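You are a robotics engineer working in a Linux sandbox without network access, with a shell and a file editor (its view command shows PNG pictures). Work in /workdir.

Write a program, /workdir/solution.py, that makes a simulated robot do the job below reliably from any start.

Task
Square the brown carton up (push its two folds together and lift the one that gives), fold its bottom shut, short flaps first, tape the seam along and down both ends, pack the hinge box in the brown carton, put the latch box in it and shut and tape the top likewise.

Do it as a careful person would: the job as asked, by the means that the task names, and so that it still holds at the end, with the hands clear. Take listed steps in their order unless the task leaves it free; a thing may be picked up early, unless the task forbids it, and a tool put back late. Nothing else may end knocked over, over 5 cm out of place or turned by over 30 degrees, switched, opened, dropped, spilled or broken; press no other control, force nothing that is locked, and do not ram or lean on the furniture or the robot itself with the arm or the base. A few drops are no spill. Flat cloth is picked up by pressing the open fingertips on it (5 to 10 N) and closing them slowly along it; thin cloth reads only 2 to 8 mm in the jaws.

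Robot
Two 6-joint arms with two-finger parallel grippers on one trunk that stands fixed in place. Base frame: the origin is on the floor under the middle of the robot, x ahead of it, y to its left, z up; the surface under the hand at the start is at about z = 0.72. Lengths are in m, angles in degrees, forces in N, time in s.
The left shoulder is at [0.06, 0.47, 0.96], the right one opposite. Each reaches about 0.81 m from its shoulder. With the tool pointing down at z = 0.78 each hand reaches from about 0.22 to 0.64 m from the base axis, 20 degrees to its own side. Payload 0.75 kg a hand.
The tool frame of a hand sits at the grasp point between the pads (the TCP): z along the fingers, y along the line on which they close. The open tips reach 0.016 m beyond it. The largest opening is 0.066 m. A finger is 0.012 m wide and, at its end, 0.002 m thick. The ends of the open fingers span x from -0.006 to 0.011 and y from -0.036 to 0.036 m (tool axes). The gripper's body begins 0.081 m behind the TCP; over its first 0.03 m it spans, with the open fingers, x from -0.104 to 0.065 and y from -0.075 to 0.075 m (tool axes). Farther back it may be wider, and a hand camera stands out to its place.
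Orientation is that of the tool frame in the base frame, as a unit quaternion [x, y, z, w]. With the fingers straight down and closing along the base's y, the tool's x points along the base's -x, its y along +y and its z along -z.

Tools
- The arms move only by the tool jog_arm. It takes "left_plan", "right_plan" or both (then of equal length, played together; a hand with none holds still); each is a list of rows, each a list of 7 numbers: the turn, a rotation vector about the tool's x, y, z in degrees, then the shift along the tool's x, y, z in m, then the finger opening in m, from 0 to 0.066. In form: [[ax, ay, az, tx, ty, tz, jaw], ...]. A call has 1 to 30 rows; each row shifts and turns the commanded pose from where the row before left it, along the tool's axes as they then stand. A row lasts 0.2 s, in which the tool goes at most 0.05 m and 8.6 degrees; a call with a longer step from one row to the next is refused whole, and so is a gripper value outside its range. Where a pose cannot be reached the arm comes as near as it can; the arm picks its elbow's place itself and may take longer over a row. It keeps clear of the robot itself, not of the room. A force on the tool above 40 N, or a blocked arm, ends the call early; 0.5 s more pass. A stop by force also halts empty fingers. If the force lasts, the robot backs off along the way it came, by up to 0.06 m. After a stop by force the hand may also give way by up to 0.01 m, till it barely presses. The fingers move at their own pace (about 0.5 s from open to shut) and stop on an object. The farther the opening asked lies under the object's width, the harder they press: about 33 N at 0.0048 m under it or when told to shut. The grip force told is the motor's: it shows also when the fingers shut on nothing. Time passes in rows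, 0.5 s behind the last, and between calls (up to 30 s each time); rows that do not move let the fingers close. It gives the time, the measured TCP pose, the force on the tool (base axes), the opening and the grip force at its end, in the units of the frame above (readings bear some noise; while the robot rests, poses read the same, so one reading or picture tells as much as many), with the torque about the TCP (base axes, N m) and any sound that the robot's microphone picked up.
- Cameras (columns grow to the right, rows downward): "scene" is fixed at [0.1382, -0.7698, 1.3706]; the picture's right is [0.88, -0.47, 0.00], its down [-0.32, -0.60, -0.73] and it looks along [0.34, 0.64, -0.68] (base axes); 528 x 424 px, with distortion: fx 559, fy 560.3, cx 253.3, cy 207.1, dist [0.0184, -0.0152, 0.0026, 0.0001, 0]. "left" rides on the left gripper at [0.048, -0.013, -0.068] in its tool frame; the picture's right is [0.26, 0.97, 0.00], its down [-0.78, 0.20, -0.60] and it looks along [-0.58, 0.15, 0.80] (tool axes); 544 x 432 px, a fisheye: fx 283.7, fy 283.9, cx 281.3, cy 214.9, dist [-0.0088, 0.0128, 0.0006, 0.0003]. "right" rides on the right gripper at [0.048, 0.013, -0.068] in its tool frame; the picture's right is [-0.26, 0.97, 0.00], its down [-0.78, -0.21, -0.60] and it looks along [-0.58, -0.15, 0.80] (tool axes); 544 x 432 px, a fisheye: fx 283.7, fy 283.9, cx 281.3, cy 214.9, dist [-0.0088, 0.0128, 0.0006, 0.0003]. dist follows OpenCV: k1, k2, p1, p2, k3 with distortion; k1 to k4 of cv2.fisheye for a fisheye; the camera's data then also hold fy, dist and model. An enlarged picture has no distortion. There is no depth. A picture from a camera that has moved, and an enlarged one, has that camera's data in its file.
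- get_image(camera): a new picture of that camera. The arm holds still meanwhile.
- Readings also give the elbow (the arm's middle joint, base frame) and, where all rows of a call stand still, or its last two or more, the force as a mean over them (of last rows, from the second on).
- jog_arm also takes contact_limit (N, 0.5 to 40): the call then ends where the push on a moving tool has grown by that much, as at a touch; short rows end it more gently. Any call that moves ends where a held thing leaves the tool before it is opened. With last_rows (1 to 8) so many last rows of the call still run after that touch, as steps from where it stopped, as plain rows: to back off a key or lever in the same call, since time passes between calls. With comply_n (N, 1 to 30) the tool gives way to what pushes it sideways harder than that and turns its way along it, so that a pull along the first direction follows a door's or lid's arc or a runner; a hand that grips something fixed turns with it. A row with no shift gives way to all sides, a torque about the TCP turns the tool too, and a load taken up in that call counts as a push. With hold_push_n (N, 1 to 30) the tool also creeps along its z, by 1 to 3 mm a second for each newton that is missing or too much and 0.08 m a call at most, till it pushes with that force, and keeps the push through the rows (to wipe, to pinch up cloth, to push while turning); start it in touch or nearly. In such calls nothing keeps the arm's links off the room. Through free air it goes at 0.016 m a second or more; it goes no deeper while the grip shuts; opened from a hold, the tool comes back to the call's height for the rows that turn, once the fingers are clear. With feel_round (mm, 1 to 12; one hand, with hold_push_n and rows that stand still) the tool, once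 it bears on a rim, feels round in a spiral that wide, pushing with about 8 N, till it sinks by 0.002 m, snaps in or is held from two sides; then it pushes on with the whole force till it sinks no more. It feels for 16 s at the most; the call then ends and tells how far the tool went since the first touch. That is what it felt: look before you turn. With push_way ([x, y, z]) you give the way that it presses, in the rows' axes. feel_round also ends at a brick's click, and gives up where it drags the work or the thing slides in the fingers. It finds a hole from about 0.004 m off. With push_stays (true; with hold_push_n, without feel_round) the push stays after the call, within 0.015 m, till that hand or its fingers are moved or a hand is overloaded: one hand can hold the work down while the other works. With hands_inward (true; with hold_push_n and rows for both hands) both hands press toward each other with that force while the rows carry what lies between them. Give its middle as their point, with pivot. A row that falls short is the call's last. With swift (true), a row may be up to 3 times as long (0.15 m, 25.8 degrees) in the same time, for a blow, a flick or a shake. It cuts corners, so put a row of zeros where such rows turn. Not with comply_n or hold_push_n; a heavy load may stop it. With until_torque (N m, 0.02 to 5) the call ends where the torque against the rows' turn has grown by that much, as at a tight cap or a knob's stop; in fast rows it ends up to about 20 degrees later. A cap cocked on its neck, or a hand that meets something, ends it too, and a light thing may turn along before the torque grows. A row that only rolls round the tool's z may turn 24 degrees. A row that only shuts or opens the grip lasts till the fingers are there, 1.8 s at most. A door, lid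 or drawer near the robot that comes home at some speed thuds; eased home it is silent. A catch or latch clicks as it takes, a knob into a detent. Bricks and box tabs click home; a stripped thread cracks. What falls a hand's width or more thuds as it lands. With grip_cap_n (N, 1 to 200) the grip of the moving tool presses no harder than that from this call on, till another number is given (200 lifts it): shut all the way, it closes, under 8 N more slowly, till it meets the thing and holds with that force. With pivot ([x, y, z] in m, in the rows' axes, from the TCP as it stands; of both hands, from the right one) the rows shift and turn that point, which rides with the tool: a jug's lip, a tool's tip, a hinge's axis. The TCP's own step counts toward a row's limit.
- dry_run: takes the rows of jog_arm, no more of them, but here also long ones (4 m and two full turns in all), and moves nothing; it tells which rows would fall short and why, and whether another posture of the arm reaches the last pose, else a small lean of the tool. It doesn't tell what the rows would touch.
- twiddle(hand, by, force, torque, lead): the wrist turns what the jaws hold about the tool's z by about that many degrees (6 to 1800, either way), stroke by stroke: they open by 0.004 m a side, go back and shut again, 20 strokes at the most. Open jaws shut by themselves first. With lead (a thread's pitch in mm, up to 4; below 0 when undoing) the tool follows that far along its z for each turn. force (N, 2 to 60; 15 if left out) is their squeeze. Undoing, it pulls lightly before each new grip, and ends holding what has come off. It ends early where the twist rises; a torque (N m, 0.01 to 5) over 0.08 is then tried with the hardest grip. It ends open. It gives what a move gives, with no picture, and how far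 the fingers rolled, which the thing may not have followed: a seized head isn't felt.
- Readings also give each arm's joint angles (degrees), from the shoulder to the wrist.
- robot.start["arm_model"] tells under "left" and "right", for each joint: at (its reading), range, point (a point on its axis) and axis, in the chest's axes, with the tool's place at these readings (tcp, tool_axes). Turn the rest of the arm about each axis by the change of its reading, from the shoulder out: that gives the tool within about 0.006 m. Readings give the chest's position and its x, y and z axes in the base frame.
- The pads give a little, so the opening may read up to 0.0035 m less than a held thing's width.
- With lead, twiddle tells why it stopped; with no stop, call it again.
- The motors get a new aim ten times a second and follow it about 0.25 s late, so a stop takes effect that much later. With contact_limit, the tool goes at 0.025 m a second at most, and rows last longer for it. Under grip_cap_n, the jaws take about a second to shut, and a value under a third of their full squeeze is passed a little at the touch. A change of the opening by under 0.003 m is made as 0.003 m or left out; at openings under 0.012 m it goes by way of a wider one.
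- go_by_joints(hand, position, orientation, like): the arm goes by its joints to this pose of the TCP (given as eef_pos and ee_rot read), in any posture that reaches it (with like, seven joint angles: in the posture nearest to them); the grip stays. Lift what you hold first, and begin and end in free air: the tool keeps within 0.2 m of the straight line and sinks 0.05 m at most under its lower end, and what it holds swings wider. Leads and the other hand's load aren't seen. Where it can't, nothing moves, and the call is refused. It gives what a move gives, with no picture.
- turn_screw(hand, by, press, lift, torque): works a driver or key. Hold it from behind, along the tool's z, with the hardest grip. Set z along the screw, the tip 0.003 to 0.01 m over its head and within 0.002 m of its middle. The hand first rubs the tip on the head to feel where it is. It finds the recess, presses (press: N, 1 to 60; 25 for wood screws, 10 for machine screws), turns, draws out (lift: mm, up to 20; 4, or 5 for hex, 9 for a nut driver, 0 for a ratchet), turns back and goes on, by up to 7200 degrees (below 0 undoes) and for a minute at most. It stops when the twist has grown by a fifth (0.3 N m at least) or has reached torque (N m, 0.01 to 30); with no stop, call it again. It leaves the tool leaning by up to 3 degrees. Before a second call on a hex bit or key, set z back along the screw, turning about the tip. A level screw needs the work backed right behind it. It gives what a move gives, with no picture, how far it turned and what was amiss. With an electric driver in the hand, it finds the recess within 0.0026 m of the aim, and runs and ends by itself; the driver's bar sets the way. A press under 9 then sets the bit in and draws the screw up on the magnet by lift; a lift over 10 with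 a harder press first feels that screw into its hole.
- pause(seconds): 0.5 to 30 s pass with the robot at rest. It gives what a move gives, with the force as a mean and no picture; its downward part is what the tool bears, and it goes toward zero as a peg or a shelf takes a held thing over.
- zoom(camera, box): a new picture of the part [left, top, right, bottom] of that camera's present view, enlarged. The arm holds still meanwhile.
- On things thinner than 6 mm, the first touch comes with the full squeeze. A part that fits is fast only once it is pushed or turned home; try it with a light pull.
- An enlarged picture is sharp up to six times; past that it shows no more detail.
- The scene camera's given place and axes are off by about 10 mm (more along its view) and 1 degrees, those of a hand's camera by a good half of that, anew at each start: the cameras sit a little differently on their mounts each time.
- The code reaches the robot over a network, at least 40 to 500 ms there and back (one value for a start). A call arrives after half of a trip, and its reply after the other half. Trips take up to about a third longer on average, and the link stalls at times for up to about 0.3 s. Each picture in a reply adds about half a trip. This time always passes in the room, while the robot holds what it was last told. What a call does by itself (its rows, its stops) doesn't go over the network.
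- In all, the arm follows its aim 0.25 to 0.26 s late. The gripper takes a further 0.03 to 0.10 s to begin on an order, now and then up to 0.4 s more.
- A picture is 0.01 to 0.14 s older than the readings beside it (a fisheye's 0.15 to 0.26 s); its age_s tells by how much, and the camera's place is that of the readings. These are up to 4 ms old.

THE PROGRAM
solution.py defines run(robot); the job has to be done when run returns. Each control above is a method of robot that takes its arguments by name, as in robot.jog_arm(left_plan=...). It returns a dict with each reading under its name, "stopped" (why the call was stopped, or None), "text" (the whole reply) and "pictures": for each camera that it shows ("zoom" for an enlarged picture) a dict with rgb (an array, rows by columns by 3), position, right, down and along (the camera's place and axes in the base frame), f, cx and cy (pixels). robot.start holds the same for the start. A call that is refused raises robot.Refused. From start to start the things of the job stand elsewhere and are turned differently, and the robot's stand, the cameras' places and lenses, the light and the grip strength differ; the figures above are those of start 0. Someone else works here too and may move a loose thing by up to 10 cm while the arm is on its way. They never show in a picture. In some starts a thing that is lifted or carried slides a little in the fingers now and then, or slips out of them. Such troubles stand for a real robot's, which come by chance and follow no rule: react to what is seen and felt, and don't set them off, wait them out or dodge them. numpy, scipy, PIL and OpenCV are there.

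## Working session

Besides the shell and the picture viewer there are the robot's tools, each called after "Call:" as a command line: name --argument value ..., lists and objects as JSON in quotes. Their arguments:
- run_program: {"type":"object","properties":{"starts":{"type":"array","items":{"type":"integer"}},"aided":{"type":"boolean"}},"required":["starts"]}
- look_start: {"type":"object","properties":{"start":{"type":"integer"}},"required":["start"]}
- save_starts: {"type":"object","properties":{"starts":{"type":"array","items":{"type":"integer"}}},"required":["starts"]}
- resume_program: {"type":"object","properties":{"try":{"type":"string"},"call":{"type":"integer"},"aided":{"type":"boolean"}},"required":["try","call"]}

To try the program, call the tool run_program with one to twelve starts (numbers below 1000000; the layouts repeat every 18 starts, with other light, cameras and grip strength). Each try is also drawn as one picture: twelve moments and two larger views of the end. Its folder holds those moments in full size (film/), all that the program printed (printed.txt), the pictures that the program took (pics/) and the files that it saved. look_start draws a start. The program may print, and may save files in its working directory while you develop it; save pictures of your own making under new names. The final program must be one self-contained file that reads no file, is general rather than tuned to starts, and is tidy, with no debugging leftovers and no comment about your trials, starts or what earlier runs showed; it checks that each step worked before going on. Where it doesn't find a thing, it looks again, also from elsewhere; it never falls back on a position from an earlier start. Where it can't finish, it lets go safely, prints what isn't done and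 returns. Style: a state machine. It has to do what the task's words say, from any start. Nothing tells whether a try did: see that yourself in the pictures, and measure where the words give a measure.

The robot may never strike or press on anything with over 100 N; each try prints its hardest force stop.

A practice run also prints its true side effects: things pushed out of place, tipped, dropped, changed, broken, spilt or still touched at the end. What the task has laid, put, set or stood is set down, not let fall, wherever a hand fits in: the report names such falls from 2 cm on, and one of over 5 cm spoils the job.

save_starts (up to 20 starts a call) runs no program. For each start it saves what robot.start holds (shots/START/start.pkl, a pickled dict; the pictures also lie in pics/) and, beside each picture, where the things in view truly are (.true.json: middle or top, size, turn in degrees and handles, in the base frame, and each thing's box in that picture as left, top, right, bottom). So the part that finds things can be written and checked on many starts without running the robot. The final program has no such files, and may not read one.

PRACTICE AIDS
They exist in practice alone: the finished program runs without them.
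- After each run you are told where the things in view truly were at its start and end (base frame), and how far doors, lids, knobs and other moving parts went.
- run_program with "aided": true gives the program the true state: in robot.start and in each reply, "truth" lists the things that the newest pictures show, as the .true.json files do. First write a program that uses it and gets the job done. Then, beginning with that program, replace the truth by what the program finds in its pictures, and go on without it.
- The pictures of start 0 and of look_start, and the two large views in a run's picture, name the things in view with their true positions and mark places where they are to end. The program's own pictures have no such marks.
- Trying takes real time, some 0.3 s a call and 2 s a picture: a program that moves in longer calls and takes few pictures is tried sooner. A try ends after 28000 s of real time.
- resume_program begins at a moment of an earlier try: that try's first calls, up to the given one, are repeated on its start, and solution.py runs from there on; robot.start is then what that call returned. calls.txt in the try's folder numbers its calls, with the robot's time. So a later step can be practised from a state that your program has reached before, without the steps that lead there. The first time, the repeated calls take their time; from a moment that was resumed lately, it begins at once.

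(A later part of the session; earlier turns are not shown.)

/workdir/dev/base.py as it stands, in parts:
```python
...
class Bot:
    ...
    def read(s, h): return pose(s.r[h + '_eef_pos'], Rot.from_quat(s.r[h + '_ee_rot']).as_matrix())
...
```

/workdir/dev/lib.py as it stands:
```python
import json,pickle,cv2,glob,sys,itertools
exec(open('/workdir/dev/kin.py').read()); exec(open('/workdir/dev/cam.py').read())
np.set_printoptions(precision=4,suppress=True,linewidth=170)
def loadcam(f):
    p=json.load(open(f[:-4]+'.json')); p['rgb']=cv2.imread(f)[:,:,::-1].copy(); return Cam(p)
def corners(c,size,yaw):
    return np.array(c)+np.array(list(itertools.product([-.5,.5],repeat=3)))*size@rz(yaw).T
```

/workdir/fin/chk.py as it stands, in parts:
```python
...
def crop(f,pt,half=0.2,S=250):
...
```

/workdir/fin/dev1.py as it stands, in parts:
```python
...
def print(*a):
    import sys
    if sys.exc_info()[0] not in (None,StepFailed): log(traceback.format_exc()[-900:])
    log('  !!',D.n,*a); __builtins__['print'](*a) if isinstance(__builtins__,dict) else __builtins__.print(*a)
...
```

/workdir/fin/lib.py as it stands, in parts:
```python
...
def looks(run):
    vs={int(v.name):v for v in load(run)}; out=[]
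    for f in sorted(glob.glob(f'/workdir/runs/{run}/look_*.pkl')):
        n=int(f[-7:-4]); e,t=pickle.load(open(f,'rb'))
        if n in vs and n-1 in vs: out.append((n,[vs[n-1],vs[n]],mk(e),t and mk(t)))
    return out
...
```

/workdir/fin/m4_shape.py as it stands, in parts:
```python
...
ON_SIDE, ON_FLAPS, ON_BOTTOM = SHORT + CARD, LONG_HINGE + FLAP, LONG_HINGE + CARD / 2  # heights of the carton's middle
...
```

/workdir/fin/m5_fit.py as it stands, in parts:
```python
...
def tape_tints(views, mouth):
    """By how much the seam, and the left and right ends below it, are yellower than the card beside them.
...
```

View /tmp/c1.png

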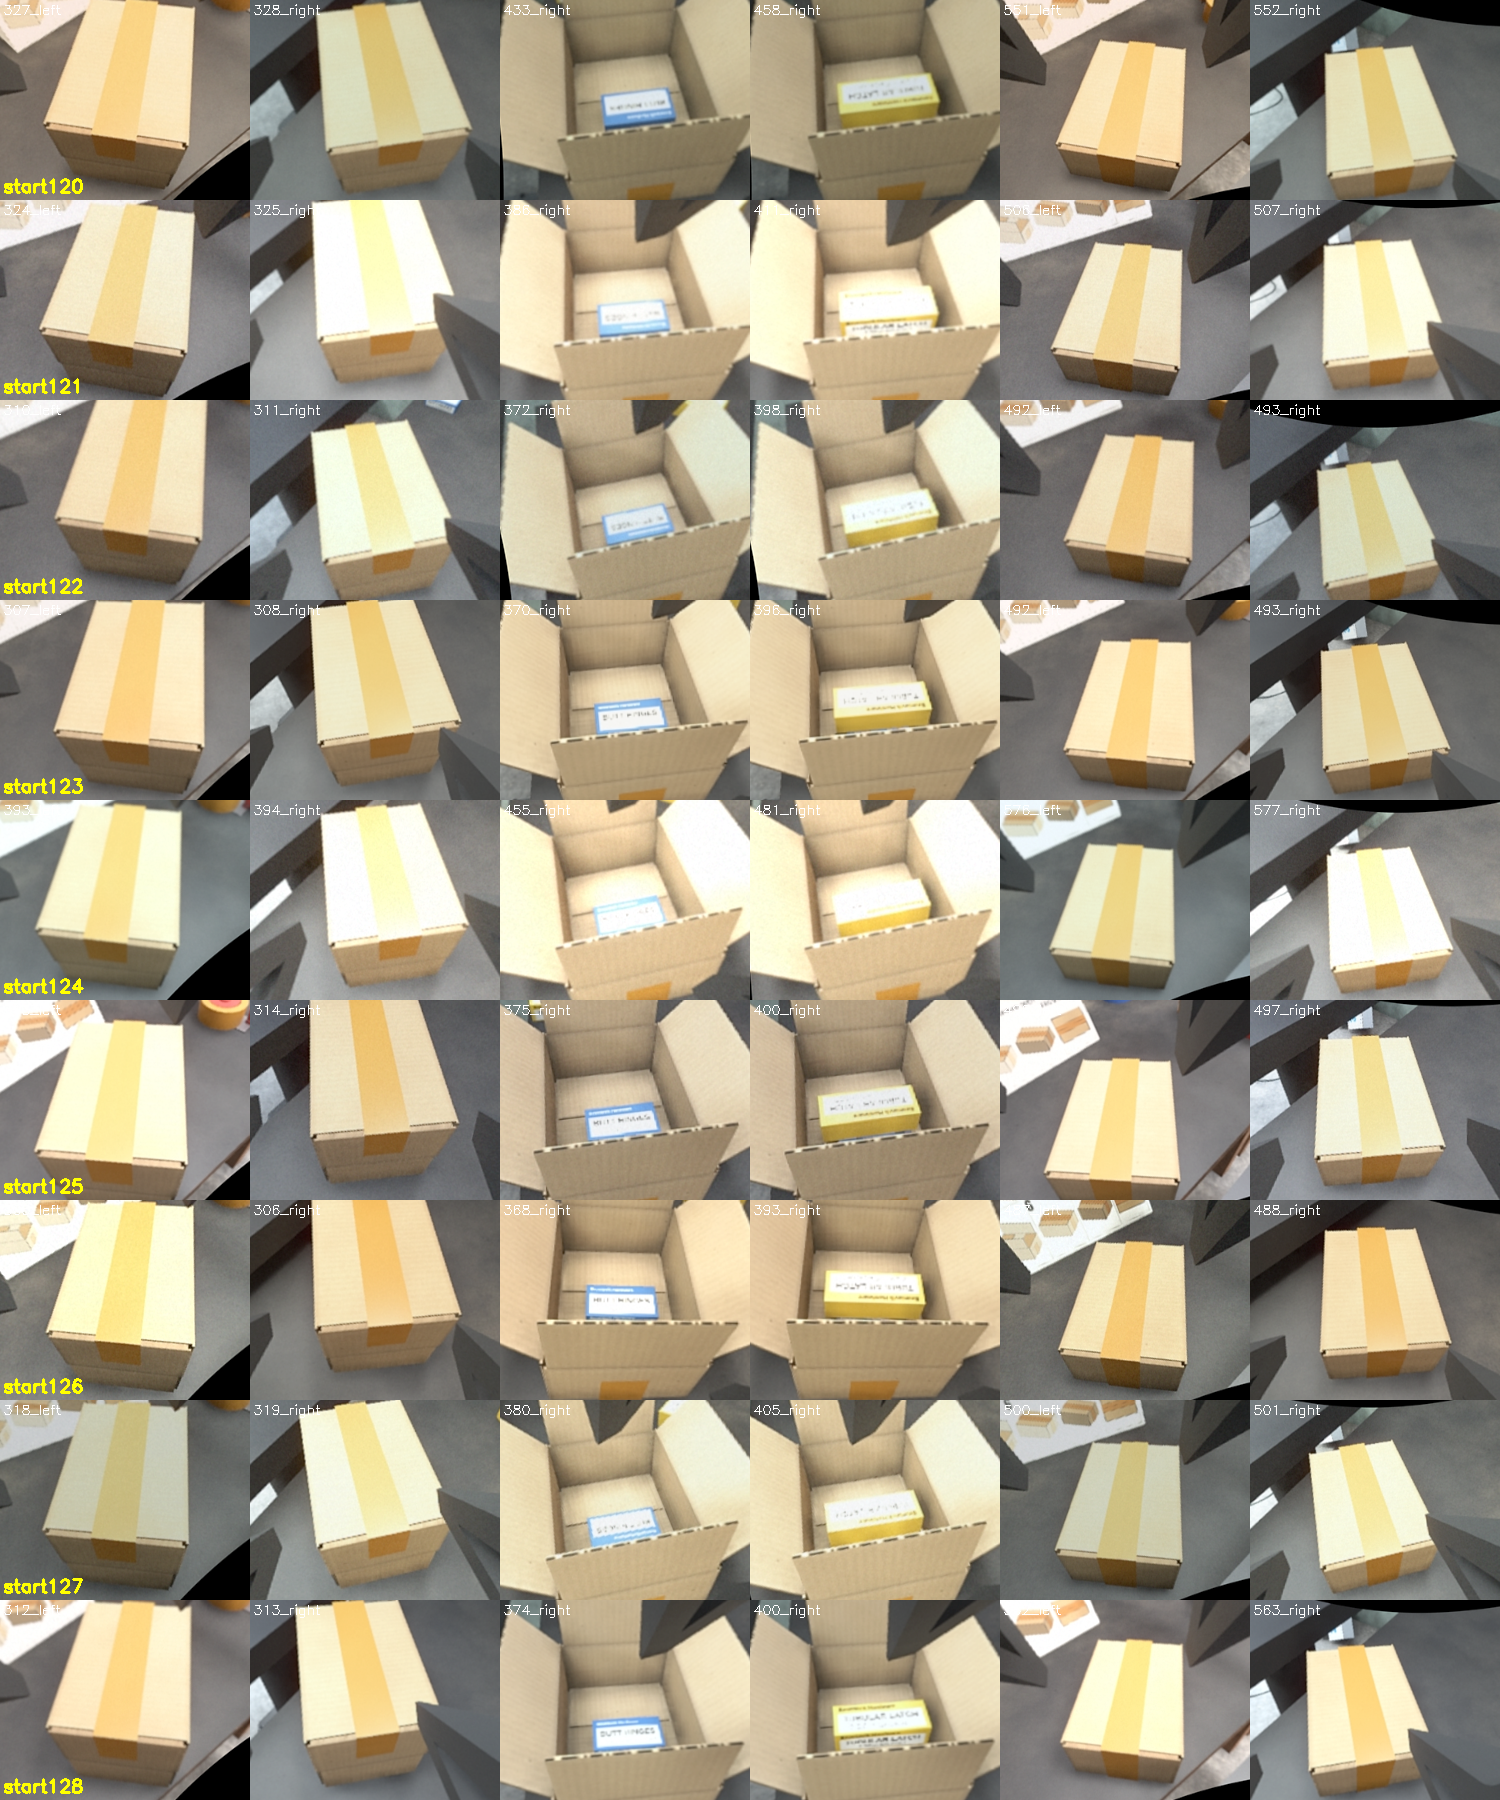

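```bash
cd /workdir/fin; export OMP_NUM_THREADS=1; python3 - <<'E'
exec(open('/workdir/fin/chk.py').read().split('rows=[]')[0])
d='/workdir/runs/098_start128/pics/'; e='/workdir/runs/098_start124/pics/'
T=(0.355,-0.13,0.77)
cv2.imwrite('/tmp/c4.png',np.vstack([np.hstack([crop(d+'498_left.png',T,0.2,600),crop(d+'499_right.png',T,0.2,600)]),np.hstack([cv2.resize(cv2.imread(e+f),(600,480)) for f in ('394_right.png','577_right.png')])]))
E
cat > t30.py <<'E'
from lib import *
import os
for run in sorted(os.listdir('/workdir/runs')):
    if run[:3] not in ('086','088','089','090','092') or not glob.glob(f'/workdir/runs/{run}/look_*.pkl'): continue
    out=[]
    for n,views,e,t in looks(run):
        if t is None or not t.shut or not e.shut or t.height==ON_SIDE or not views[0].tag.startswith('TAPE'): continue
        out.append([round(float(tape_tints([v,v],t.mouth)[0]),2) for v in views])
    print(run,out[:1]+out[-1:])
E
python3 t30.py
```

```text
086_start10 [[0.42, 0.45], [0.43, 0.43]]
086_start11 [[0.36, 0.37], [0.36, 0.35]]
086_start6 [[0.44, 0.54], [0.44, 0.54]]
086_start7 [[0.36, 0.42], [0.39, 0.43]]
086_start8 [[0.47, 0.5], [0.47, 0.5]]
086_start9 [[0.43, 0.56], [0.43, 0.56]]
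088_start12 [[0.38, 0.43], [0.39, 0.43]]
088_start13 [[0.39, 0.58], [0.39, 0.58]]
088_start14 [[0.4, 0.42], [0.42, 0.4]]
088_start15 [[0.43, 0.45], [0.43, 0.39]]
088_start16 [[0.41, 0.39], [0.43, 0.35]]
088_start17 []
088_start27 [[0.43, 0.48], [0.43, 0.48]]
089_start18 [[0.43, 0.52], [0.42, 0.49]]
089_start19 [[0.35, 0.33], [0.31, 0.32]]
089_start20 [[0.3, 0.37], [0.35, 0.37]]
089_start21 [[0.42, 0.54], [0.43, 0.5]]
089_start22 [[0.35, 0.39], [0.34, 0.36]]
089_start23 [[0.48, 0.55], [0.5, 0.54]]
089_start24 [[0.28, 0.37], [0.31, 0.35]]
089_start31 [[0.52, 0.62], [0.56, 0.63]]
089_start35 [[0.49, 0.56], [0.49, 0.55]]
089_start45 [[0.38, 0.45], [0.38, 0.42]]
090_start19 [[0.36, 0.32], [0.38, 0.33]]
090_start24 [[0.27, 0.38], [0.32, 0.42]]
092_start100 [[0.46, 0.54], [0.47, 0.58]]
092_start102 [[0.43, 0.42], [0.43, 0.38]]
092_start104 [[0.36, 0.37], [0.36, 0.36]]
092_start108 [[0.38, 0.34], [0.37, 0.33]]
```

View /tmp/c4.png

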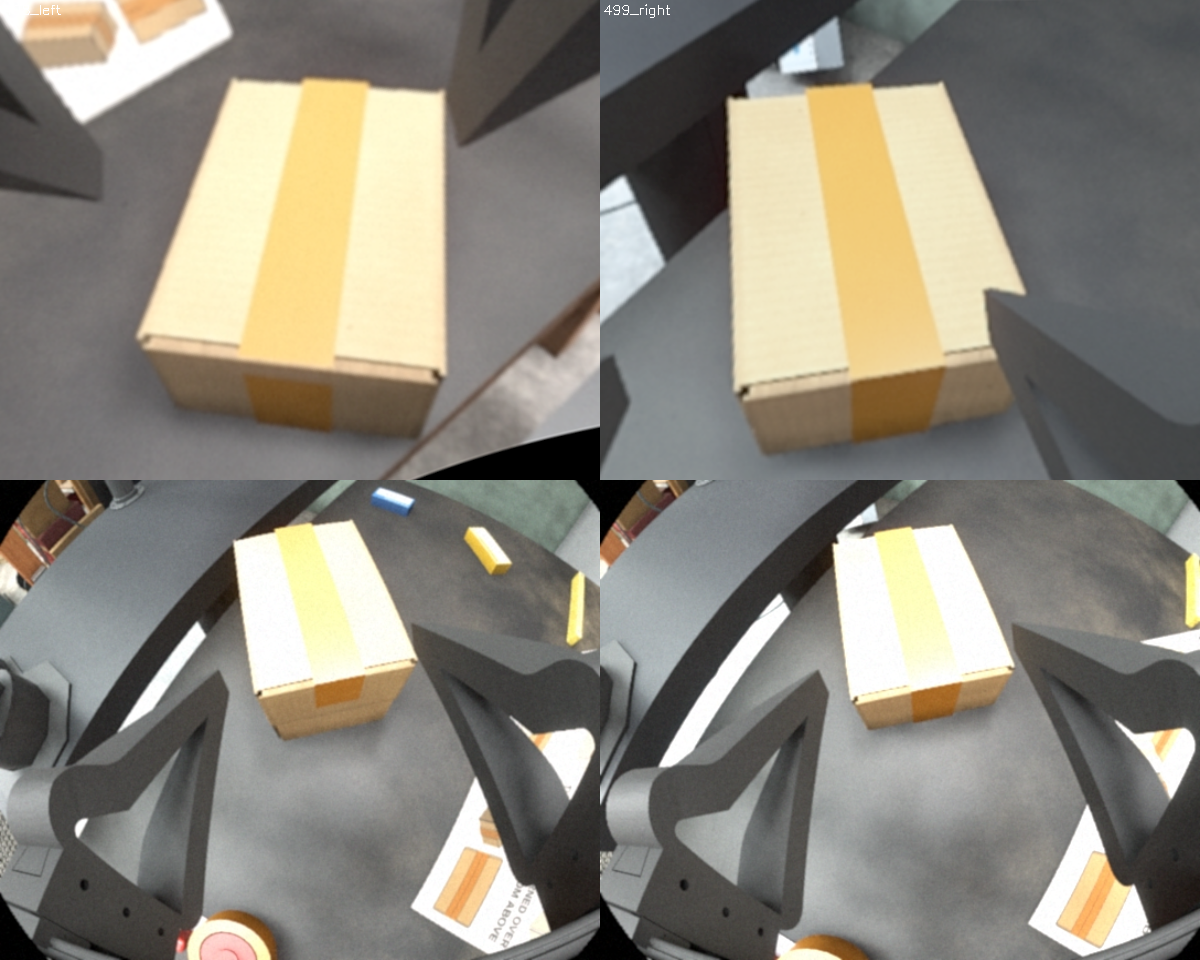

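Call:
run_program --starts '[129,1040,1019,1006,1002,1001,1050,1046]'

```text
start 129: the program ran to its end; ended at 1208 s after 560 calls; force stops 0; side effects: none; picture: runs/102_start129/film.png
truly, at the start (base frame, m): brown carton middle [0.406, -0.204, 0.722], turned -82.0 degrees; hinge box middle [0.35, 0.049, 0.734], turned 33.0 degrees; brown carton inside top [0.367, -0.21, 0.798], turned -82.0 degrees; latch box middle [0.494, 0.136, 0.737], turned -133.0 degrees; brown carton front bottom flap middle [0.323, -0.217, 0.722], turned to 0.0 degrees (shut 90.0, open 0.0); brown carton left wall middle [0.401, -0.17, 0.728], turned to 2.0 degrees (shut 90.0, open 0.0); brown carton left bottom flap middle [0.322, -0.181, 0.728], turned to 0.0 degrees (shut 90.0, open 0.0); brown carton back wall middle [0.428, -0.353, 0.731], turned to 178.0 degrees (shut 90.0, open 0.0); brown carton back bottom flap middle [0.345, -0.365, 0.731], turned to 0.0 degrees (shut 90.0, open 0.0); brown carton front top flap middle [0.489, -0.192, 0.722], turned to 0.0 degrees (shut 90.0, open 0.0); brown carton left top flap middle [0.48, -0.158, 0.728], turned to 0.0 degrees (shut 90.0, open 0.0); brown carton right wall middle [0.433, -0.388, 0.724], turned to 2.0 degrees (shut 90.0, open 0.0); brown carton right bottom flap middle [0.354, -0.399, 0.724], turned to -0.0 degrees (shut 90.0, open 0.0); brown carton back top flap middle [0.511, -0.34, 0.731], turned to 0.0 degrees (shut 90.0, open 0.0); brown carton right top flap middle [0.512, -0.376, 0.724], turned to -0.0 degrees (shut 90.0, open 0.0); leaflet middle [0.702, -0.236, 0.853], turned -101.0 degrees
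truly, at the end (base frame, m): brown carton middle [0.413, -0.081, 0.767], turned -47.0 degrees; brown carton right top flap middle [0.408, -0.187, 0.809], turned to 90.0 degrees (shut 90.0, open 0.0); brown carton back top flap middle [0.329, -0.16, 0.813], turned to 90.1 degrees (shut 90.0, open 0.0); brown carton right wall middle [0.434, -0.215, 0.767], turned to 89.9 degrees (shut 90.0, open 0.0); brown carton back wall middle [0.301, -0.186, 0.767], turned to 90.1 degrees (shut 90.0, open 0.0); red tape gun middle [0.422, -0.608, 0.749], turned -8.0 degrees; brown carton front top flap middle [0.386, -0.107, 0.813], turned to 90.3 degrees (shut 90.0, open 0.0); brown carton left top flap middle [0.307, -0.08, 0.809], turned to 90.0 degrees (shut 90.0, open 0.0); leaflet middle [0.702, -0.236, 0.853], turned -101.0 degrees; brown carton left wall middle [0.281, -0.052, 0.767], turned to 89.9 degrees (shut 90.0, open 0.0)
truly, parts that move: brown carton front bottom flap turns from 90 (shut) to 0 (open) degrees: 0 at the start, -38.8 to 90.7 on the way, 90 at the end; brown carton left wall turns from 90 (shut) to 0 (open) degrees: 2 at the start, 2 to 135 on the way, 89.9 at the end; brown carton left bottom flap turns from 90 (shut) to 0 (open) degrees: 0 at the start, 0 to 144.3 on the way, 89.7 at the end; brown carton back wall turns from 90 (shut) to 0 (open) degrees: 178 at the start, 45 to 178 on the way, 90.1 at the end; brown carton back bottom flap turns from 90 (shut) to 0 (open) degrees: 0 at the start, -50.8 to 90.7 on the way, 90 at the end; brown carton front top flap turns from 90 (shut) to 0 (open) degrees: 0 at the start, -76.3 to 91 on the way, 90.3 at the end; brown carton left top flap turns from 90 (shut) to 0 (open) degrees: 0 at the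 start, 0 to 144.1 on the way, 90 at the end; brown carton right wall turns from 90 (shut) to 0 (open) degrees: 2 at the start, 2 to 135 on the way, 89.9 at the end
While making room: the arm was stopped: stopped in row 8 (left hand): the held thing left the tool; the commanded pose is now the measured one.
While packing the boxes: the arm was stopped: stopped in row 8 (left hand): the held thing left the tool; the commanded pose is now the measured one.
While taping the seam: the arm was stopped: stopped in row 4 (right hand): the held thing left the tool; the commanded pose is now the measured one.

start 1040: the program ran to its end; ended at 932 s after 466 calls; force stops 0; side effects: none; picture: runs/102_start1040/film.png
truly, at the start (base frame, m): brown carton middle [0.387, -0.128, 0.722], turned -86.0 degrees; hinge box middle [0.328, 0.206, 0.734], turned 45.0 degrees; brown carton inside top [0.348, -0.131, 0.798], turned -86.0 degrees; latch box middle [0.457, 0.115, 0.737], turned 118.0 degrees; brown carton left bottom flap middle [0.305, -0.098, 0.728], turned to 0.0 degrees (shut 90.0, open 0.0); brown carton front bottom flap middle [0.304, -0.134, 0.722], turned to 0.0 degrees (shut 90.0, open 0.0); brown carton left wall middle [0.385, -0.093, 0.728], turned to 2.0 degrees (shut 90.0, open 0.0); brown carton back bottom flap middle [0.313, -0.283, 0.731], turned to 0.0 degrees (shut 90.0, open 0.0); brown carton back wall middle [0.397, -0.278, 0.731], turned to 178.0 degrees (shut 90.0, open 0.0); brown carton left top flap middle [0.465, -0.088, 0.728], turned to 0.0 degrees (shut 90.0, open 0.0); brown carton front top flap middle [0.471, -0.123, 0.722], turned to 0.0 degrees (shut 90.0, open 0.0); brown carton back top flap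 middle [0.481, -0.272, 0.731], turned to 0.0 degrees (shut 90.0, open 0.0)
truly, at the end (base frame, m): brown carton middle [0.418, -0.083, 0.767], turned -48.0 degrees; brown carton right top flap middle [0.411, -0.189, 0.809], turned to 90.0 degrees (shut 90.0, open 0.0); brown carton right wall middle [0.437, -0.217, 0.767], turned to 90.0 degrees (shut 90.0, open 0.0); brown carton back top flap middle [0.333, -0.161, 0.813], turned to 90.2 degrees (shut 90.0, open 0.0); red tape gun middle [0.5, -0.529, 0.749], turned 19.0 degrees; brown carton back wall middle [0.304, -0.187, 0.767], turned to 90.0 degrees (shut 90.0, open 0.0); brown carton front top flap middle [0.39, -0.109, 0.813], turned to 90.3 degrees (shut 90.0, open 0.0); brown carton left top flap middle [0.311, -0.081, 0.809], turned to 90.0 degrees (shut 90.0, open 0.0); brown carton left wall middle [0.286, -0.052, 0.767], turned to 90.0 degrees (shut 90.0, open 0.0)
truly, parts that move: brown carton left bottom flap turns from 90 (shut) to 0 (open) degrees: 0 at the start, 0 to 144.4 on the way, 89.7 at the end; brown carton front bottom flap turns from 90 (shut) to 0 (open) degrees: 0 at the start, -41.3 to 90.7 on the way, 90 at the end; brown carton left wall turns from 90 (shut) to 0 (open) degrees: 2 at the start, 2 to 135 on the way, 90 at the end; brown carton back bottom flap turns from 90 (shut) to 0 (open) degrees: 0 at the start, -52.2 to 90.7 on the way, 90 at the end; brown carton back wall turns from 90 (shut) to 0 (open) degrees: 178 at the start, 45 to 178 on the way, 90 at the end; brown carton left top flap turns from 90 (shut) to 0 (open) degrees: 0 at the start, 0 to 144.1 on the way, 90 at the end; brown carton front top flap turns from 90 (shut) to 0 (open) degrees: 0 at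 the start, -75.3 to 91 on the way, 90.3 at the end; brown carton back top flap turns from 90 (shut) to 0 (open) degrees: 0 at the start, -76.1 to 90.9 on the way, 90.2 at the end

start 1019: the program ran to its end; ended at 1136 s after 457 calls; force stops 0; side effects: none; picture: runs/102_start1019/film.png
truly, at the start (base frame, m): brown carton middle [0.274, -0.051, 0.722], turned -81.0 degrees; hinge box middle [0.229, 0.2, 0.734], turned 72.0 degrees; brown carton inside top [0.235, -0.057, 0.798], turned -81.0 degrees; latch box middle [0.402, 0.185, 0.737], turned -114.0 degrees; brown carton back top flap middle [0.38, -0.186, 0.731], turned to 0.0 degrees (shut 90.0, open 0.0); brown carton back wall middle [0.298, -0.199, 0.731], turned to 178.0 degrees (shut 90.0, open 0.0); brown carton front top flap middle [0.357, -0.038, 0.722], turned to 0.0 degrees (shut 90.0, open 0.0); brown carton left top flap middle [0.348, -0.004, 0.728], turned to 0.0 degrees (shut 90.0, open 0.0); brown carton left wall middle [0.269, -0.016, 0.728], turned to 2.0 degrees (shut 90.0, open 0.0); brown carton back bottom flap middle [0.215, -0.212, 0.731], turned to 0.0 degrees (shut 90.0, open 0.0); brown carton front bottom flap middle [0.192, -0.064, 0.722], turned to 0.0 degrees (shut 90.0, open 0.0); brown carton left bottom flap middle [0.19, -0.029, 0.728], turned to 0.0 degrees (shut 90.0, open 0.0); folding rule middle [0.73, 0.31, 0.737], turned -92.0 degrees; leaflet middle [0.694, -0.255, 0.853], turned -97.0 degrees
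truly, at the end (base frame, m): brown carton middle [0.414, -0.081, 0.767], turned -47.0 degrees; red tape gun middle [0.379, -0.518, 0.749], turned 35.0 degrees; brown carton right top flap middle [0.408, -0.188, 0.809], turned to 90.0 degrees (shut 90.0, open 0.0); brown carton right wall middle [0.434, -0.216, 0.767], turned to 89.9 degrees (shut 90.0, open 0.0); brown carton back top flap middle [0.329, -0.161, 0.813], turned to 90.1 degrees (shut 90.0, open 0.0); brown carton back wall middle [0.302, -0.187, 0.767], turned to 90.1 degrees (shut 90.0, open 0.0); brown carton front top flap middle [0.386, -0.108, 0.813], turned to 90.3 degrees (shut 90.0, open 0.0); brown carton left top flap middle [0.307, -0.08, 0.809], turned to 90.0 degrees (shut 90.0, open 0.0); leaflet middle [0.694, -0.255, 0.853], turned -97.0 degrees; brown carton left wall middle [0.281, -0.053, 0.767], turned to 89.9 degrees (shut 90.0, open 0.0)
truly, parts that move: brown carton back top flap turns from 90 (shut) to 0 (open) degrees: 0 at the start, -75.1 to 91 on the way, 90.1 at the end; brown carton back wall turns from 90 (shut) to 0 (open) degrees: 178 at the start, 45 to 178 on the way, 90.1 at the end; brown carton front top flap turns from 90 (shut) to 0 (open) degrees: 0 at the start, -77.9 to 91 on the way, 90.3 at the end; brown carton left top flap turns from 90 (shut) to 0 (open) degrees: 0 at the start, 0 to 144.3 on the way, 90 at the end; brown carton left wall turns from 90 (shut) to 0 (open) degrees: 2 at the start, 2 to 135 on the way, 89.9 at the end; brown carton back bottom flap turns from 90 (shut) to 0 (open) degrees: 0 at the start, -50.2 to 90.4 on the way, 90 at the end; brown carton front bottom flap turns from 90 (shut) to 0 (open) degrees: 0 at the start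, -41.4 to 90.4 on the way, 90 at the end; brown carton left bottom flap turns from 90 (shut) to 0 (open) degrees: 0 at the start, 0 to 144.4 on the way, 89.7 at the end

start 1006: the program ran to its end; ended at 943 s after 456 calls; force stops 0; side effects: none; picture: runs/102_start1006/film.png
truly, at the start (base frame, m): brown carton middle [0.446, -0.069, 0.722], turned -94.0 degrees; hinge box middle [0.354, 0.2, 0.734], turned 77.0 degrees; brown carton inside top [0.406, -0.067, 0.798], turned -94.0 degrees; latch box middle [0.262, 0.235, 0.737], turned 85.0 degrees; brown carton back bottom flap middle [0.352, -0.213, 0.731], turned to 0.0 degrees (shut 90.0, open 0.0); brown carton front bottom flap middle [0.362, -0.064, 0.722], turned to 0.0 degrees (shut 90.0, open 0.0); brown carton left bottom flap middle [0.368, -0.029, 0.728], turned to 0.0 degrees (shut 90.0, open 0.0); brown carton right bottom flap middle [0.354, -0.249, 0.724], turned to -0.0 degrees (shut 90.0, open 0.0); brown carton back wall middle [0.436, -0.219, 0.731], turned to 178.0 degrees (shut 90.0, open 0.0); brown carton left wall middle [0.448, -0.034, 0.728], turned to 2.0 degrees (shut 90.0, open 0.0); brown carton right wall middle [0.433, -0.254, 0.724], turned to 2.0 degrees (shut 90.0, open 0.0); brown carton back top flap middle [0.519, -0.225, 0.731], turned to 0.0 degrees (shut 90.0, open 0.0); brown carton front top flap middle [0.529, -0.075, 0.722], turned to 0.0 degrees (shut 90.0, open 0.0); brown carton left top flap middle [0.528, -0.04, 0.728], turned to 0.0 degrees (shut 90.0, open 0.0); brown carton right top flap middle [0.513, -0.259, 0.724], turned to -0.0 degrees (shut 90.0, open 0.0)
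truly, at the end (base frame, m): brown carton middle [0.415, -0.078, 0.767], turned -47.0 degrees; red tape gun middle [0.407, -0.508, 0.749], turned 10.0 degrees; brown carton right top flap middle [0.408, -0.185, 0.809], turned to 90.0 degrees (shut 90.0, open 0.0); brown carton right wall middle [0.434, -0.213, 0.767], turned to 89.9 degrees (shut 90.0, open 0.0); brown carton back top flap middle [0.33, -0.157, 0.813], turned to 90.2 degrees (shut 90.0, open 0.0); brown carton back wall middle [0.302, -0.183, 0.767], turned to 90.1 degrees (shut 90.0, open 0.0); brown carton front top flap middle [0.387, -0.104, 0.813], turned to 90.3 degrees (shut 90.0, open 0.0); brown carton left top flap middle [0.308, -0.077, 0.809], turned to 90.0 degrees (shut 90.0, open 0.0); brown carton left wall middle [0.282, -0.049, 0.767], turned to 89.9 degrees (shut 90.0, open 0.0)
truly, parts that move: brown carton back bottom flap turns from 90 (shut) to 0 (open) degrees: 0 at the start, -49.5 to 90.7 on the way, 90 at the end; brown carton front bottom flap turns from 90 (shut) to 0 (open) degrees: 0 at the start, -41.3 to 90.7 on the way, 90 at the end; brown carton left bottom flap turns from 90 (shut) to 0 (open) degrees: 0 at the start, 0 to 143.8 on the way, 89.7 at the end; brown carton right bottom flap turns from 90 (shut) to 0 (open) degrees: -0 at the start, -0 to 144.5 on the way, 89.7 at the end; brown carton back wall turns from 90 (shut) to 0 (open) degrees: 178 at the start, 45 to 178 on the way, 90.1 at the end; brown carton left wall turns from 90 (shut) to 0 (open) degrees: 2 at the start, 2 to 135 on the way, 89.9 at the end; brown carton right wall turns from 90 (shut) to 0 (open) degrees: 2 at the start, 2 to 135 on the way, 89.9 at the end; brown carton back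 top flap turns from 90 (shut) to 0 (open) degrees: 0 at the start, -76.1 to 90.9 on the way, 90.2 at the end

start 1002: the program ran to its end; ended at 1063 s after 479 calls; force stops 0; side effects: none; picture: runs/102_start1002/film.png
truly, at the start (base frame, m): brown carton middle [0.458, -0.233, 0.722], turned -72.0 degrees; hinge box middle [0.377, 0.107, 0.734], turned -113.0 degrees; brown carton inside top [0.42, -0.245, 0.798], turned -72.0 degrees; latch box middle [0.337, -0.033, 0.737], turned -12.0 degrees; brown carton back bottom flap middle [0.424, -0.401, 0.731], turned to 0.0 degrees (shut 90.0, open 0.0); brown carton back wall middle [0.504, -0.376, 0.731], turned to 178.0 degrees (shut 90.0, open 0.0); brown carton right bottom flap middle [0.438, -0.434, 0.724], turned to -0.0 degrees (shut 90.0, open 0.0); brown carton right wall middle [0.515, -0.409, 0.724], turned to 2.0 degrees (shut 90.0, open 0.0); brown carton back top flap middle [0.584, -0.35, 0.731], turned to 0.0 degrees (shut 90.0, open 0.0); brown carton front bottom flap middle [0.378, -0.259, 0.722], turned to 0.0 degrees (shut 90.0, open 0.0); brown carton left bottom flap middle [0.371, -0.224, 0.728], turned to 0.0 degrees (shut 90.0, open 0.0); brown carton left wall middle [0.447, -0.2, 0.728], turned to 2.0 degrees (shut 90.0, open 0.0); brown carton front top flap middle [0.538, -0.207, 0.722], turned to 0.0 degrees (shut 90.0, open 0.0); brown carton left top flap middle [0.523, -0.175, 0.728], turned to 0.0 degrees (shut 90.0, open 0.0); red tape gun middle [0.453, -0.624, 0.749], turned 22.0 degrees; leaflet middle [0.759, -0.228, 0.853], turned -81.0 degrees
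truly, at the end (base frame, m): brown carton middle [0.417, -0.081, 0.767], turned -47.0 degrees; brown carton right top flap middle [0.411, -0.187, 0.809], turned to 90.0 degrees (shut 90.0, open 0.0); brown carton right wall middle [0.436, -0.216, 0.767], turned to 89.9 degrees (shut 90.0, open 0.0); brown carton back top flap middle [0.332, -0.16, 0.813], turned to 90.1 degrees (shut 90.0, open 0.0); brown carton back wall middle [0.304, -0.186, 0.767], turned to 90.1 degrees (shut 90.0, open 0.0); red tape gun middle [0.449, -0.622, 0.749], turned 23.0 degrees; brown carton front top flap middle [0.389, -0.107, 0.813], turned to 90.3 degrees (shut 90.0, open 0.0); brown carton left top flap middle [0.311, -0.079, 0.809], turned to 90.0 degrees (shut 90.0, open 0.0); brown carton left wall middle [0.285, -0.051, 0.767], turned to 89.9 degrees (shut 90.0, open 0.0)
truly, parts that move: brown carton back bottom flap turns from 90 (shut) to 0 (open) degrees: 0 at the start, -50.4 to 90.9 on the way, 90 at the end; brown carton back wall turns from 90 (shut) to 0 (open) degrees: 178 at the start, 45 to 178 on the way, 90.1 at the end; brown carton right bottom flap turns from 90 (shut) to 0 (open) degrees: -0 at the start, -0 to 144 on the way, 89.7 at the end; brown carton right wall turns from 90 (shut) to 0 (open) degrees: 2 at the start, 2 to 135 on the way, 89.9 at the end; brown carton back top flap turns from 90 (shut) to 0 (open) degrees: 0 at the start, -74.8 to 91 on the way, 90.1 at the end; brown carton front bottom flap turns from 90 (shut) to 0 (open) degrees: 0 at the start, -42.9 to 90.8 on the way, 90 at the end; brown carton left bottom flap turns from 90 (shut) to 0 (open) degrees: 0 at the start, 0 to 144.6 on the way, 89.7 at the end; brown carton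 left wall turns from 90 (shut) to 0 (open) degrees: 2 at the start, 2 to 135 on the way, 89.9 at the end

start 1001: the program ran to its end; ended at 914 s after 457 calls; force stops 0; side effects: none; picture: runs/102_start1001/film.png
truly, at the start (base frame, m): brown carton middle [0.274, -0.051, 0.722], turned -81.0 degrees; hinge box middle [0.229, 0.2, 0.734], turned 72.0 degrees; brown carton inside top [0.235, -0.057, 0.798], turned -81.0 degrees; latch box middle [0.402, 0.185, 0.737], turned -114.0 degrees; brown carton left wall middle [0.269, -0.016, 0.728], turned to 2.0 degrees (shut 90.0, open 0.0); brown carton back wall middle [0.298, -0.199, 0.731], turned to 178.0 degrees (shut 90.0, open 0.0); brown carton left bottom flap middle [0.19, -0.029, 0.728], turned to 0.0 degrees (shut 90.0, open 0.0); brown carton front bottom flap middle [0.192, -0.064, 0.722], turned to 0.0 degrees (shut 90.0, open 0.0); brown carton left top flap middle [0.348, -0.004, 0.728], turned to 0.0 degrees (shut 90.0, open 0.0); brown carton front top flap middle [0.357, -0.038, 0.722], turned to 0.0 degrees (shut 90.0, open 0.0); brown carton back bottom flap middle [0.215, -0.212, 0.731], turned to 0.0 degrees (shut 90.0, open 0.0); brown carton back top flap middle [0.38, -0.186, 0.731], turned to 0.0 degrees (shut 90.0, open 0.0); brown carton right wall middle [0.303, -0.234, 0.724], turned to 2.0 degrees (shut 90.0, open 0.0); brown carton right bottom flap middle [0.224, -0.246, 0.724], turned to -0.0 degrees (shut 90.0, open 0.0); brown carton right top flap middle [0.382, -0.221, 0.724], turned to -0.0 degrees (shut 90.0, open 0.0)
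truly, at the end (base frame, m): brown carton middle [0.412, -0.081, 0.767], turned -48.0 degrees; red tape gun middle [0.377, -0.518, 0.749], turned 35.0 degrees; brown carton right top flap middle [0.406, -0.188, 0.809], turned to 90.0 degrees (shut 90.0, open 0.0); brown carton right wall middle [0.431, -0.216, 0.767], turned to 89.9 degrees (shut 90.0, open 0.0); brown carton back top flap middle [0.327, -0.16, 0.813], turned to 90.2 degrees (shut 90.0, open 0.0); brown carton back wall middle [0.299, -0.185, 0.767], turned to 90.1 degrees (shut 90.0, open 0.0); brown carton front top flap middle [0.384, -0.107, 0.813], turned to 90.3 degrees (shut 90.0, open 0.0); brown carton left top flap middle [0.306, -0.079, 0.809], turned to 90.0 degrees (shut 90.0, open 0.0); leaflet middle [0.694, -0.255, 0.853], turned -97.0 degrees; brown carton left wall middle [0.28, -0.051, 0.767], turned to 89.9 degrees (shut 90.0, open 0.0)
truly, parts that move: brown carton left wall turns from 90 (shut) to 0 (open) degrees: 2 at the start, 2 to 135 on the way, 89.9 at the end; brown carton back wall turns from 90 (shut) to 0 (open) degrees: 178 at the start, 45 to 178 on the way, 90.1 at the end; brown carton left bottom flap turns from 90 (shut) to 0 (open) degrees: 0 at the start, 0 to 144.1 on the way, 89.7 at the end; brown carton front bottom flap turns from 90 (shut) to 0 (open) degrees: 0 at the start, -42.4 to 90.7 on the way, 90 at the end; brown carton left top flap turns from 90 (shut) to 0 (open) degrees: 0 at the start, 0 to 144.3 on the way, 90 at the end; brown carton front top flap turns from 90 (shut) to 0 (open) degrees: 0 at the start, -78 to 90.9 on the way, 90.3 at the end; brown carton back bottom flap turns from 90 (shut) to 0 (open) degrees: 0 at the start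, -49.5 to 90.7 on the way, 90 at the end; brown carton back top flap turns from 90 (shut) to 0 (open) degrees: 0 at the start, -77.3 to 90.9 on the way, 90.2 at the end

start 1050: the program ran to its end; ended at 948 s after 461 calls; force stops 0; side effects: none; picture: runs/102_start1050/film.png
truly, at the start (base frame, m): brown carton middle [0.42, -0.185, 0.722], turned -90.0 degrees; hinge box middle [0.41, 0.122, 0.734], turned 110.0 degrees; brown carton inside top [0.38, -0.185, 0.798], turned -90.0 degrees; latch box middle [0.557, 0.009, 0.737], turned 130.0 degrees; brown carton back top flap middle [0.504, -0.335, 0.731], turned to 0.0 degrees (shut 90.0, open 0.0); brown carton back wall middle [0.42, -0.335, 0.731], turned to 178.0 degrees (shut 90.0, open 0.0); brown carton right top flap middle [0.5, -0.37, 0.724], turned to -0.0 degrees (shut 90.0, open 0.0); brown carton right wall middle [0.42, -0.37, 0.724], turned to 2.0 degrees (shut 90.0, open 0.0); brown carton back bottom flap middle [0.336, -0.335, 0.731], turned to 0.0 degrees (shut 90.0, open 0.0); brown carton right bottom flap middle [0.34, -0.37, 0.724], turned to -0.0 degrees (shut 90.0, open 0.0); brown carton left bottom flap middle [0.34, -0.15, 0.728], turned to 0.0 degrees (shut 90.0, open 0.0); brown carton front top flap middle [0.504, -0.185, 0.722], turned to 0.0 degrees (shut 90.0, open 0.0); brown carton left wall middle [0.42, -0.15, 0.728], turned to 2.0 degrees (shut 90.0, open 0.0); brown carton left top flap middle [0.5, -0.15, 0.728], turned to 0.0 degrees (shut 90.0, open 0.0); brown carton front bottom flap middle [0.336, -0.185, 0.722], turned to 0.0 degrees (shut 90.0, open 0.0); red tape gun middle [0.454, -0.606, 0.749], turned 10.0 degrees
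truly, at the end (base frame, m): brown carton middle [0.416, -0.08, 0.767], turned -47.0 degrees; brown carton right top flap middle [0.409, -0.186, 0.809], turned to 90.0 degrees (shut 90.0, open 0.0); brown carton right wall middle [0.435, -0.214, 0.767], turned to 90.0 degrees (shut 90.0, open 0.0); brown carton back top flap middle [0.331, -0.158, 0.813], turned to 90.2 degrees (shut 90.0, open 0.0); brown carton back wall middle [0.303, -0.184, 0.767], turned to 90.0 degrees (shut 90.0, open 0.0); red tape gun middle [0.453, -0.605, 0.749], turned 11.0 degrees; brown carton front top flap middle [0.388, -0.106, 0.813], turned to 90.3 degrees (shut 90.0, open 0.0); brown carton left top flap middle [0.309, -0.078, 0.809], turned to 90.0 degrees (shut 90.0, open 0.0); brown carton left wall middle [0.283, -0.05, 0.767], turned to 90.0 degrees (shut 90.0, open 0.0)
truly, parts that move: brown carton back top flap turns from 90 (shut) to 0 (open) degrees: 0 at the start, -72.9 to 91 on the way, 90.2 at the end; brown carton back wall turns from 90 (shut) to 0 (open) degrees: 178 at the start, 45 to 178 on the way, 90 at the end; brown carton right top flap turns from 90 (shut) to 0 (open) degrees: -0 at the start, -0 to 144 on the way, 90 at the end; brown carton right wall turns from 90 (shut) to 0 (open) degrees: 2 at the start, 2 to 135 on the way, 90 at the end; brown carton back bottom flap turns from 90 (shut) to 0 (open) degrees: 0 at the start, -52.8 to 90.7 on the way, 90 at the end; brown carton right bottom flap turns from 90 (shut) to 0 (open) degrees: -0 at the start, -0 to 144.2 on the way, 89.7 at the end; brown carton left bottom flap turns from 90 (shut) to 0 (open) degrees: 0 at the start, 0 to 143.9 on the way, 89.7 at the end; brown carton front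 top flap turns from 90 (shut) to 0 (open) degrees: 0 at the start, -76.2 to 91 on the way, 90.3 at the end

start 1046: the program ran to its end; ended at 923 s after 462 calls; force stops 0; side effects: none; picture: runs/102_start1046/film.png
truly, at the start (base frame, m): brown carton middle [0.417, -0.069, 0.722], turned -63.0 degrees; hinge box middle [0.287, 0.151, 0.734], turned -122.0 degrees; brown carton inside top [0.382, -0.087, 0.798], turned -63.0 degrees; latch box middle [0.49, 0.174, 0.737], turned 62.0 degrees; brown carton back bottom flap middle [0.412, -0.241, 0.731], turned to 0.0 degrees (shut 90.0, open 0.0); brown carton front bottom flap middle [0.343, -0.108, 0.722], turned to 0.0 degrees (shut 90.0, open 0.0); brown carton back wall middle [0.486, -0.202, 0.731], turned to 178.0 degrees (shut 90.0, open 0.0); brown carton left bottom flap middle [0.33, -0.075, 0.728], turned to 0.0 degrees (shut 90.0, open 0.0); brown carton left wall middle [0.401, -0.038, 0.728], turned to 2.0 degrees (shut 90.0, open 0.0); brown carton back top flap middle [0.561, -0.164, 0.731], turned to 0.0 degrees (shut 90.0, open 0.0); brown carton front top flap middle [0.492, -0.031, 0.722], turned to 0.0 degrees (shut 90.0, open 0.0); brown carton left top flap middle [0.472, -0.001, 0.728], turned to 0.0 degrees (shut 90.0, open 0.0); red tape gun middle [0.501, -0.4, 0.749], turned 3.0 degrees; leaflet middle [0.733, -0.05, 0.853], turned -82.0 degrees
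truly, at the end (base frame, m): brown carton middle [0.41, -0.082, 0.767], turned -47.0 degrees; brown carton right top flap middle [0.404, -0.188, 0.809], turned to 90.0 degrees (shut 90.0, open 0.0); red tape gun middle [0.501, -0.405, 0.749], turned 3.0 degrees; brown carton right wall middle [0.43, -0.216, 0.767], turned to 90.0 degrees (shut 90.0, open 0.0); brown carton back top flap middle [0.326, -0.161, 0.813], turned to 90.2 degrees (shut 90.0, open 0.0); brown carton back wall middle [0.298, -0.187, 0.767], turned to 90.0 degrees (shut 90.0, open 0.0); brown carton front top flap middle [0.383, -0.108, 0.813], turned to 90.3 degrees (shut 90.0, open 0.0); brown carton left top flap middle [0.304, -0.08, 0.809], turned to 90.0 degrees (shut 90.0, open 0.0); brown carton left wall middle [0.278, -0.053, 0.767], turned to 90.0 degrees (shut 90.0, open 0.0)
truly, parts that move: brown carton back bottom flap turns from 90 (shut) to 0 (open) degrees: 0 at the start, -48.1 to 90.8 on the way, 90 at the end; brown carton front bottom flap turns from 90 (shut) to 0 (open) degrees: 0 at the start, -39.9 to 90.8 on the way, 90 at the end; brown carton back wall turns from 90 (shut) to 0 (open) degrees: 178 at the start, 45 to 178 on the way, 90 at the end; brown carton left bottom flap turns from 90 (shut) to 0 (open) degrees: 0 at the start, 0 to 144.1 on the way, 89.7 at the end; brown carton left wall turns from 90 (shut) to 0 (open) degrees: 2 at the start, 2 to 135 on the way, 90 at the end; brown carton back top flap turns from 90 (shut) to 0 (open) degrees: 0 at the start, -75.4 to 91 on the way, 90.2 at the end; brown carton front top flap turns from 90 (shut) to 0 (open) degrees: 0 at the start, -79.6 to 91 on the way, 90.3 at the end; brown carton left top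 flap turns from 90 (shut) to 0 (open) degrees: 0 at the start, 0 to 144 on the way, 90 at the end
```

```bash
cd /workdir; ls; wc -l solution.py; md5sum solution.py; ls fin | head -80; cat fin/chk.py
```

```text
__pycache__
dev
fin
fin_bak_0545
fin_bak_0730
mont.py
pics
runs
shots
solution.py
start0
1934 solution.py
cfb4a24dc71f49486a0ab6fd240757dd  solution.py
H.py
L.sh
S.sh
V.py
Z.py
cfg.py
chk.py
chk2.py
dev0.py
dev1.py
ed.py
geo.py
layouts.pkl
lib.py
lint.py
m1_geom.py
m2_arms.py
m3_view.py
m4_shape.py
m5_fit.py
m6_views.py
m7_hands.py
m8_skills.py
m9_job.py
mk.sh
old
reg_again.py
reg_carton.py
reg_cast.py
reg_loc.py
sim.py
solution_091.txt
solution_097.txt
t.py
t1.py
t10.py
t11.py
t12.py
t13.py
t14.py
t15.py
t16.py
t17.py
t18.py
t19.py
t2.py
t20.py
t21.py
t22.py
t23.py
t24.py
t25.py
t26.py
t27.py
t28.py
t29.py
t3.py
t30.py
t4.py
t5.py
t6.py
t7.py
t8.py
t9.py
views.py
x1.py
x10.py
x11.py
x2.py
x3.py
x4.py
x5.py
x6.py
x7.py
x8.py
x9.py
import sys,glob,json,os,cv2,numpy as np
def crop(f,pt,half=0.2,S=250):
    j=json.load(open(f[:-4]+'.json')); im=cv2.imread(f)
    P=np.array(j['position']); R=np.array([j['right'],j['down'],j['along']])
    z=np.array(pt)-P; d=np.linalg.norm(z); z/=d; x=np.cross(z,[0,0,1.]); x/=np.linalg.norm(x); y=np.cross(z,x)
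    u,v=np.meshgrid(np.linspace(-half,half,S),np.linspace(-half,half,S)*0.8)
    D=(z*d+u[...,None]*x+v[...,None]*y)@R.T
    r=np.hypot(D[...,0],D[...,1]); th=np.arctan2(r,D[...,2]); k=j['dist']; td=th*(1+k[0]*th**2+k[1]*th**4+k[2]*th**6+k[3]*th**8)
    mx=(j.get('fx',j.get('f'))*td*D[...,0]/r+j['cx']).astype('f4'); my=(j['fy']*td*D[...,1]/r+j['cy']).astype('f4')
    o=cv2.resize(cv2.remap(im,mx,my,cv2.INTER_CUBIC),(S,int(S*0.8)))
    o=(255*(o/255.)**0.8).astype('u1')
    cv2.putText(o,os.path.basename(f)[:-4],(3,14),0,0.45,(255,255,255),1); return o
rows=[]
for run in sys.argv[2:]:
    fs=sorted(glob.glob(f'/workdir/runs/{run}/pics/*.png')); fs=[f for f in fs if 'scene' not in f]
    n=[int(os.path.basename(f).split('_')[0]) for f in fs]; h=[f[-8:-4]=='left' for f in fs]
    pairs=[i for i in range(len(fs)-1) if h[i] and not h[i+1] and n[i+1]==n[i]+1 and n[i]>60]
    after=[i for i in pairs if not h[i-1] and not h[i-2] and n[i]-n[i-1]>35 and i-2 not in pairs]
    packed=[i for i in pairs if h[i-1] and h[i-2] and i>after[0]]
    T=(0.355,-0.13,0.785); F=(0.345,0.03,0.78)
    b,t,p=after[0],after[-1],packed[-1]
    row=np.hstack([crop(fs[b],T),crop(fs[b+1],T),crop(fs[packed[-2]+1],F,0.15),crop(fs[p+1],F,0.15),crop(fs[t],T),crop(fs[t+1],T)])
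    cv2.putText(row,run[4:],(3,192),0,0.6,(0,255,255),2); rows.append(row); print(run,[n[i] for i in after],[n[i] for i in packed])
cv2.imwrite(sys.argv[1],np.vstack(rows))
```

```bash
cd /workdir/fin; ls ../runs | grep '^102'; python3 chk.py /tmp/c1.png 102_start129 102_start1040 102_start1019 102_start1006; python3 chk.py /tmp/c2.png 102_start1002 102_start1001 102_start1050 102_start1046
```

```text
102_start1001
102_start1002
102_start1006
102_start1019
102_start1040
102_start1046
102_start1050
102_start129
102_start129 [340, 597] [402, 421, 480]
102_start1040 [317, 500] [378, 403]
102_start1019 [311, 495] [372, 398]
102_start1006 [305, 489] [366, 393]
102_start1002 [331, 513] [393, 418]
102_start1001 [307, 490] [368, 394]
102_start1050 [312, 495] [373, 399]
102_start1046 [311, 497] [373, 399]
```

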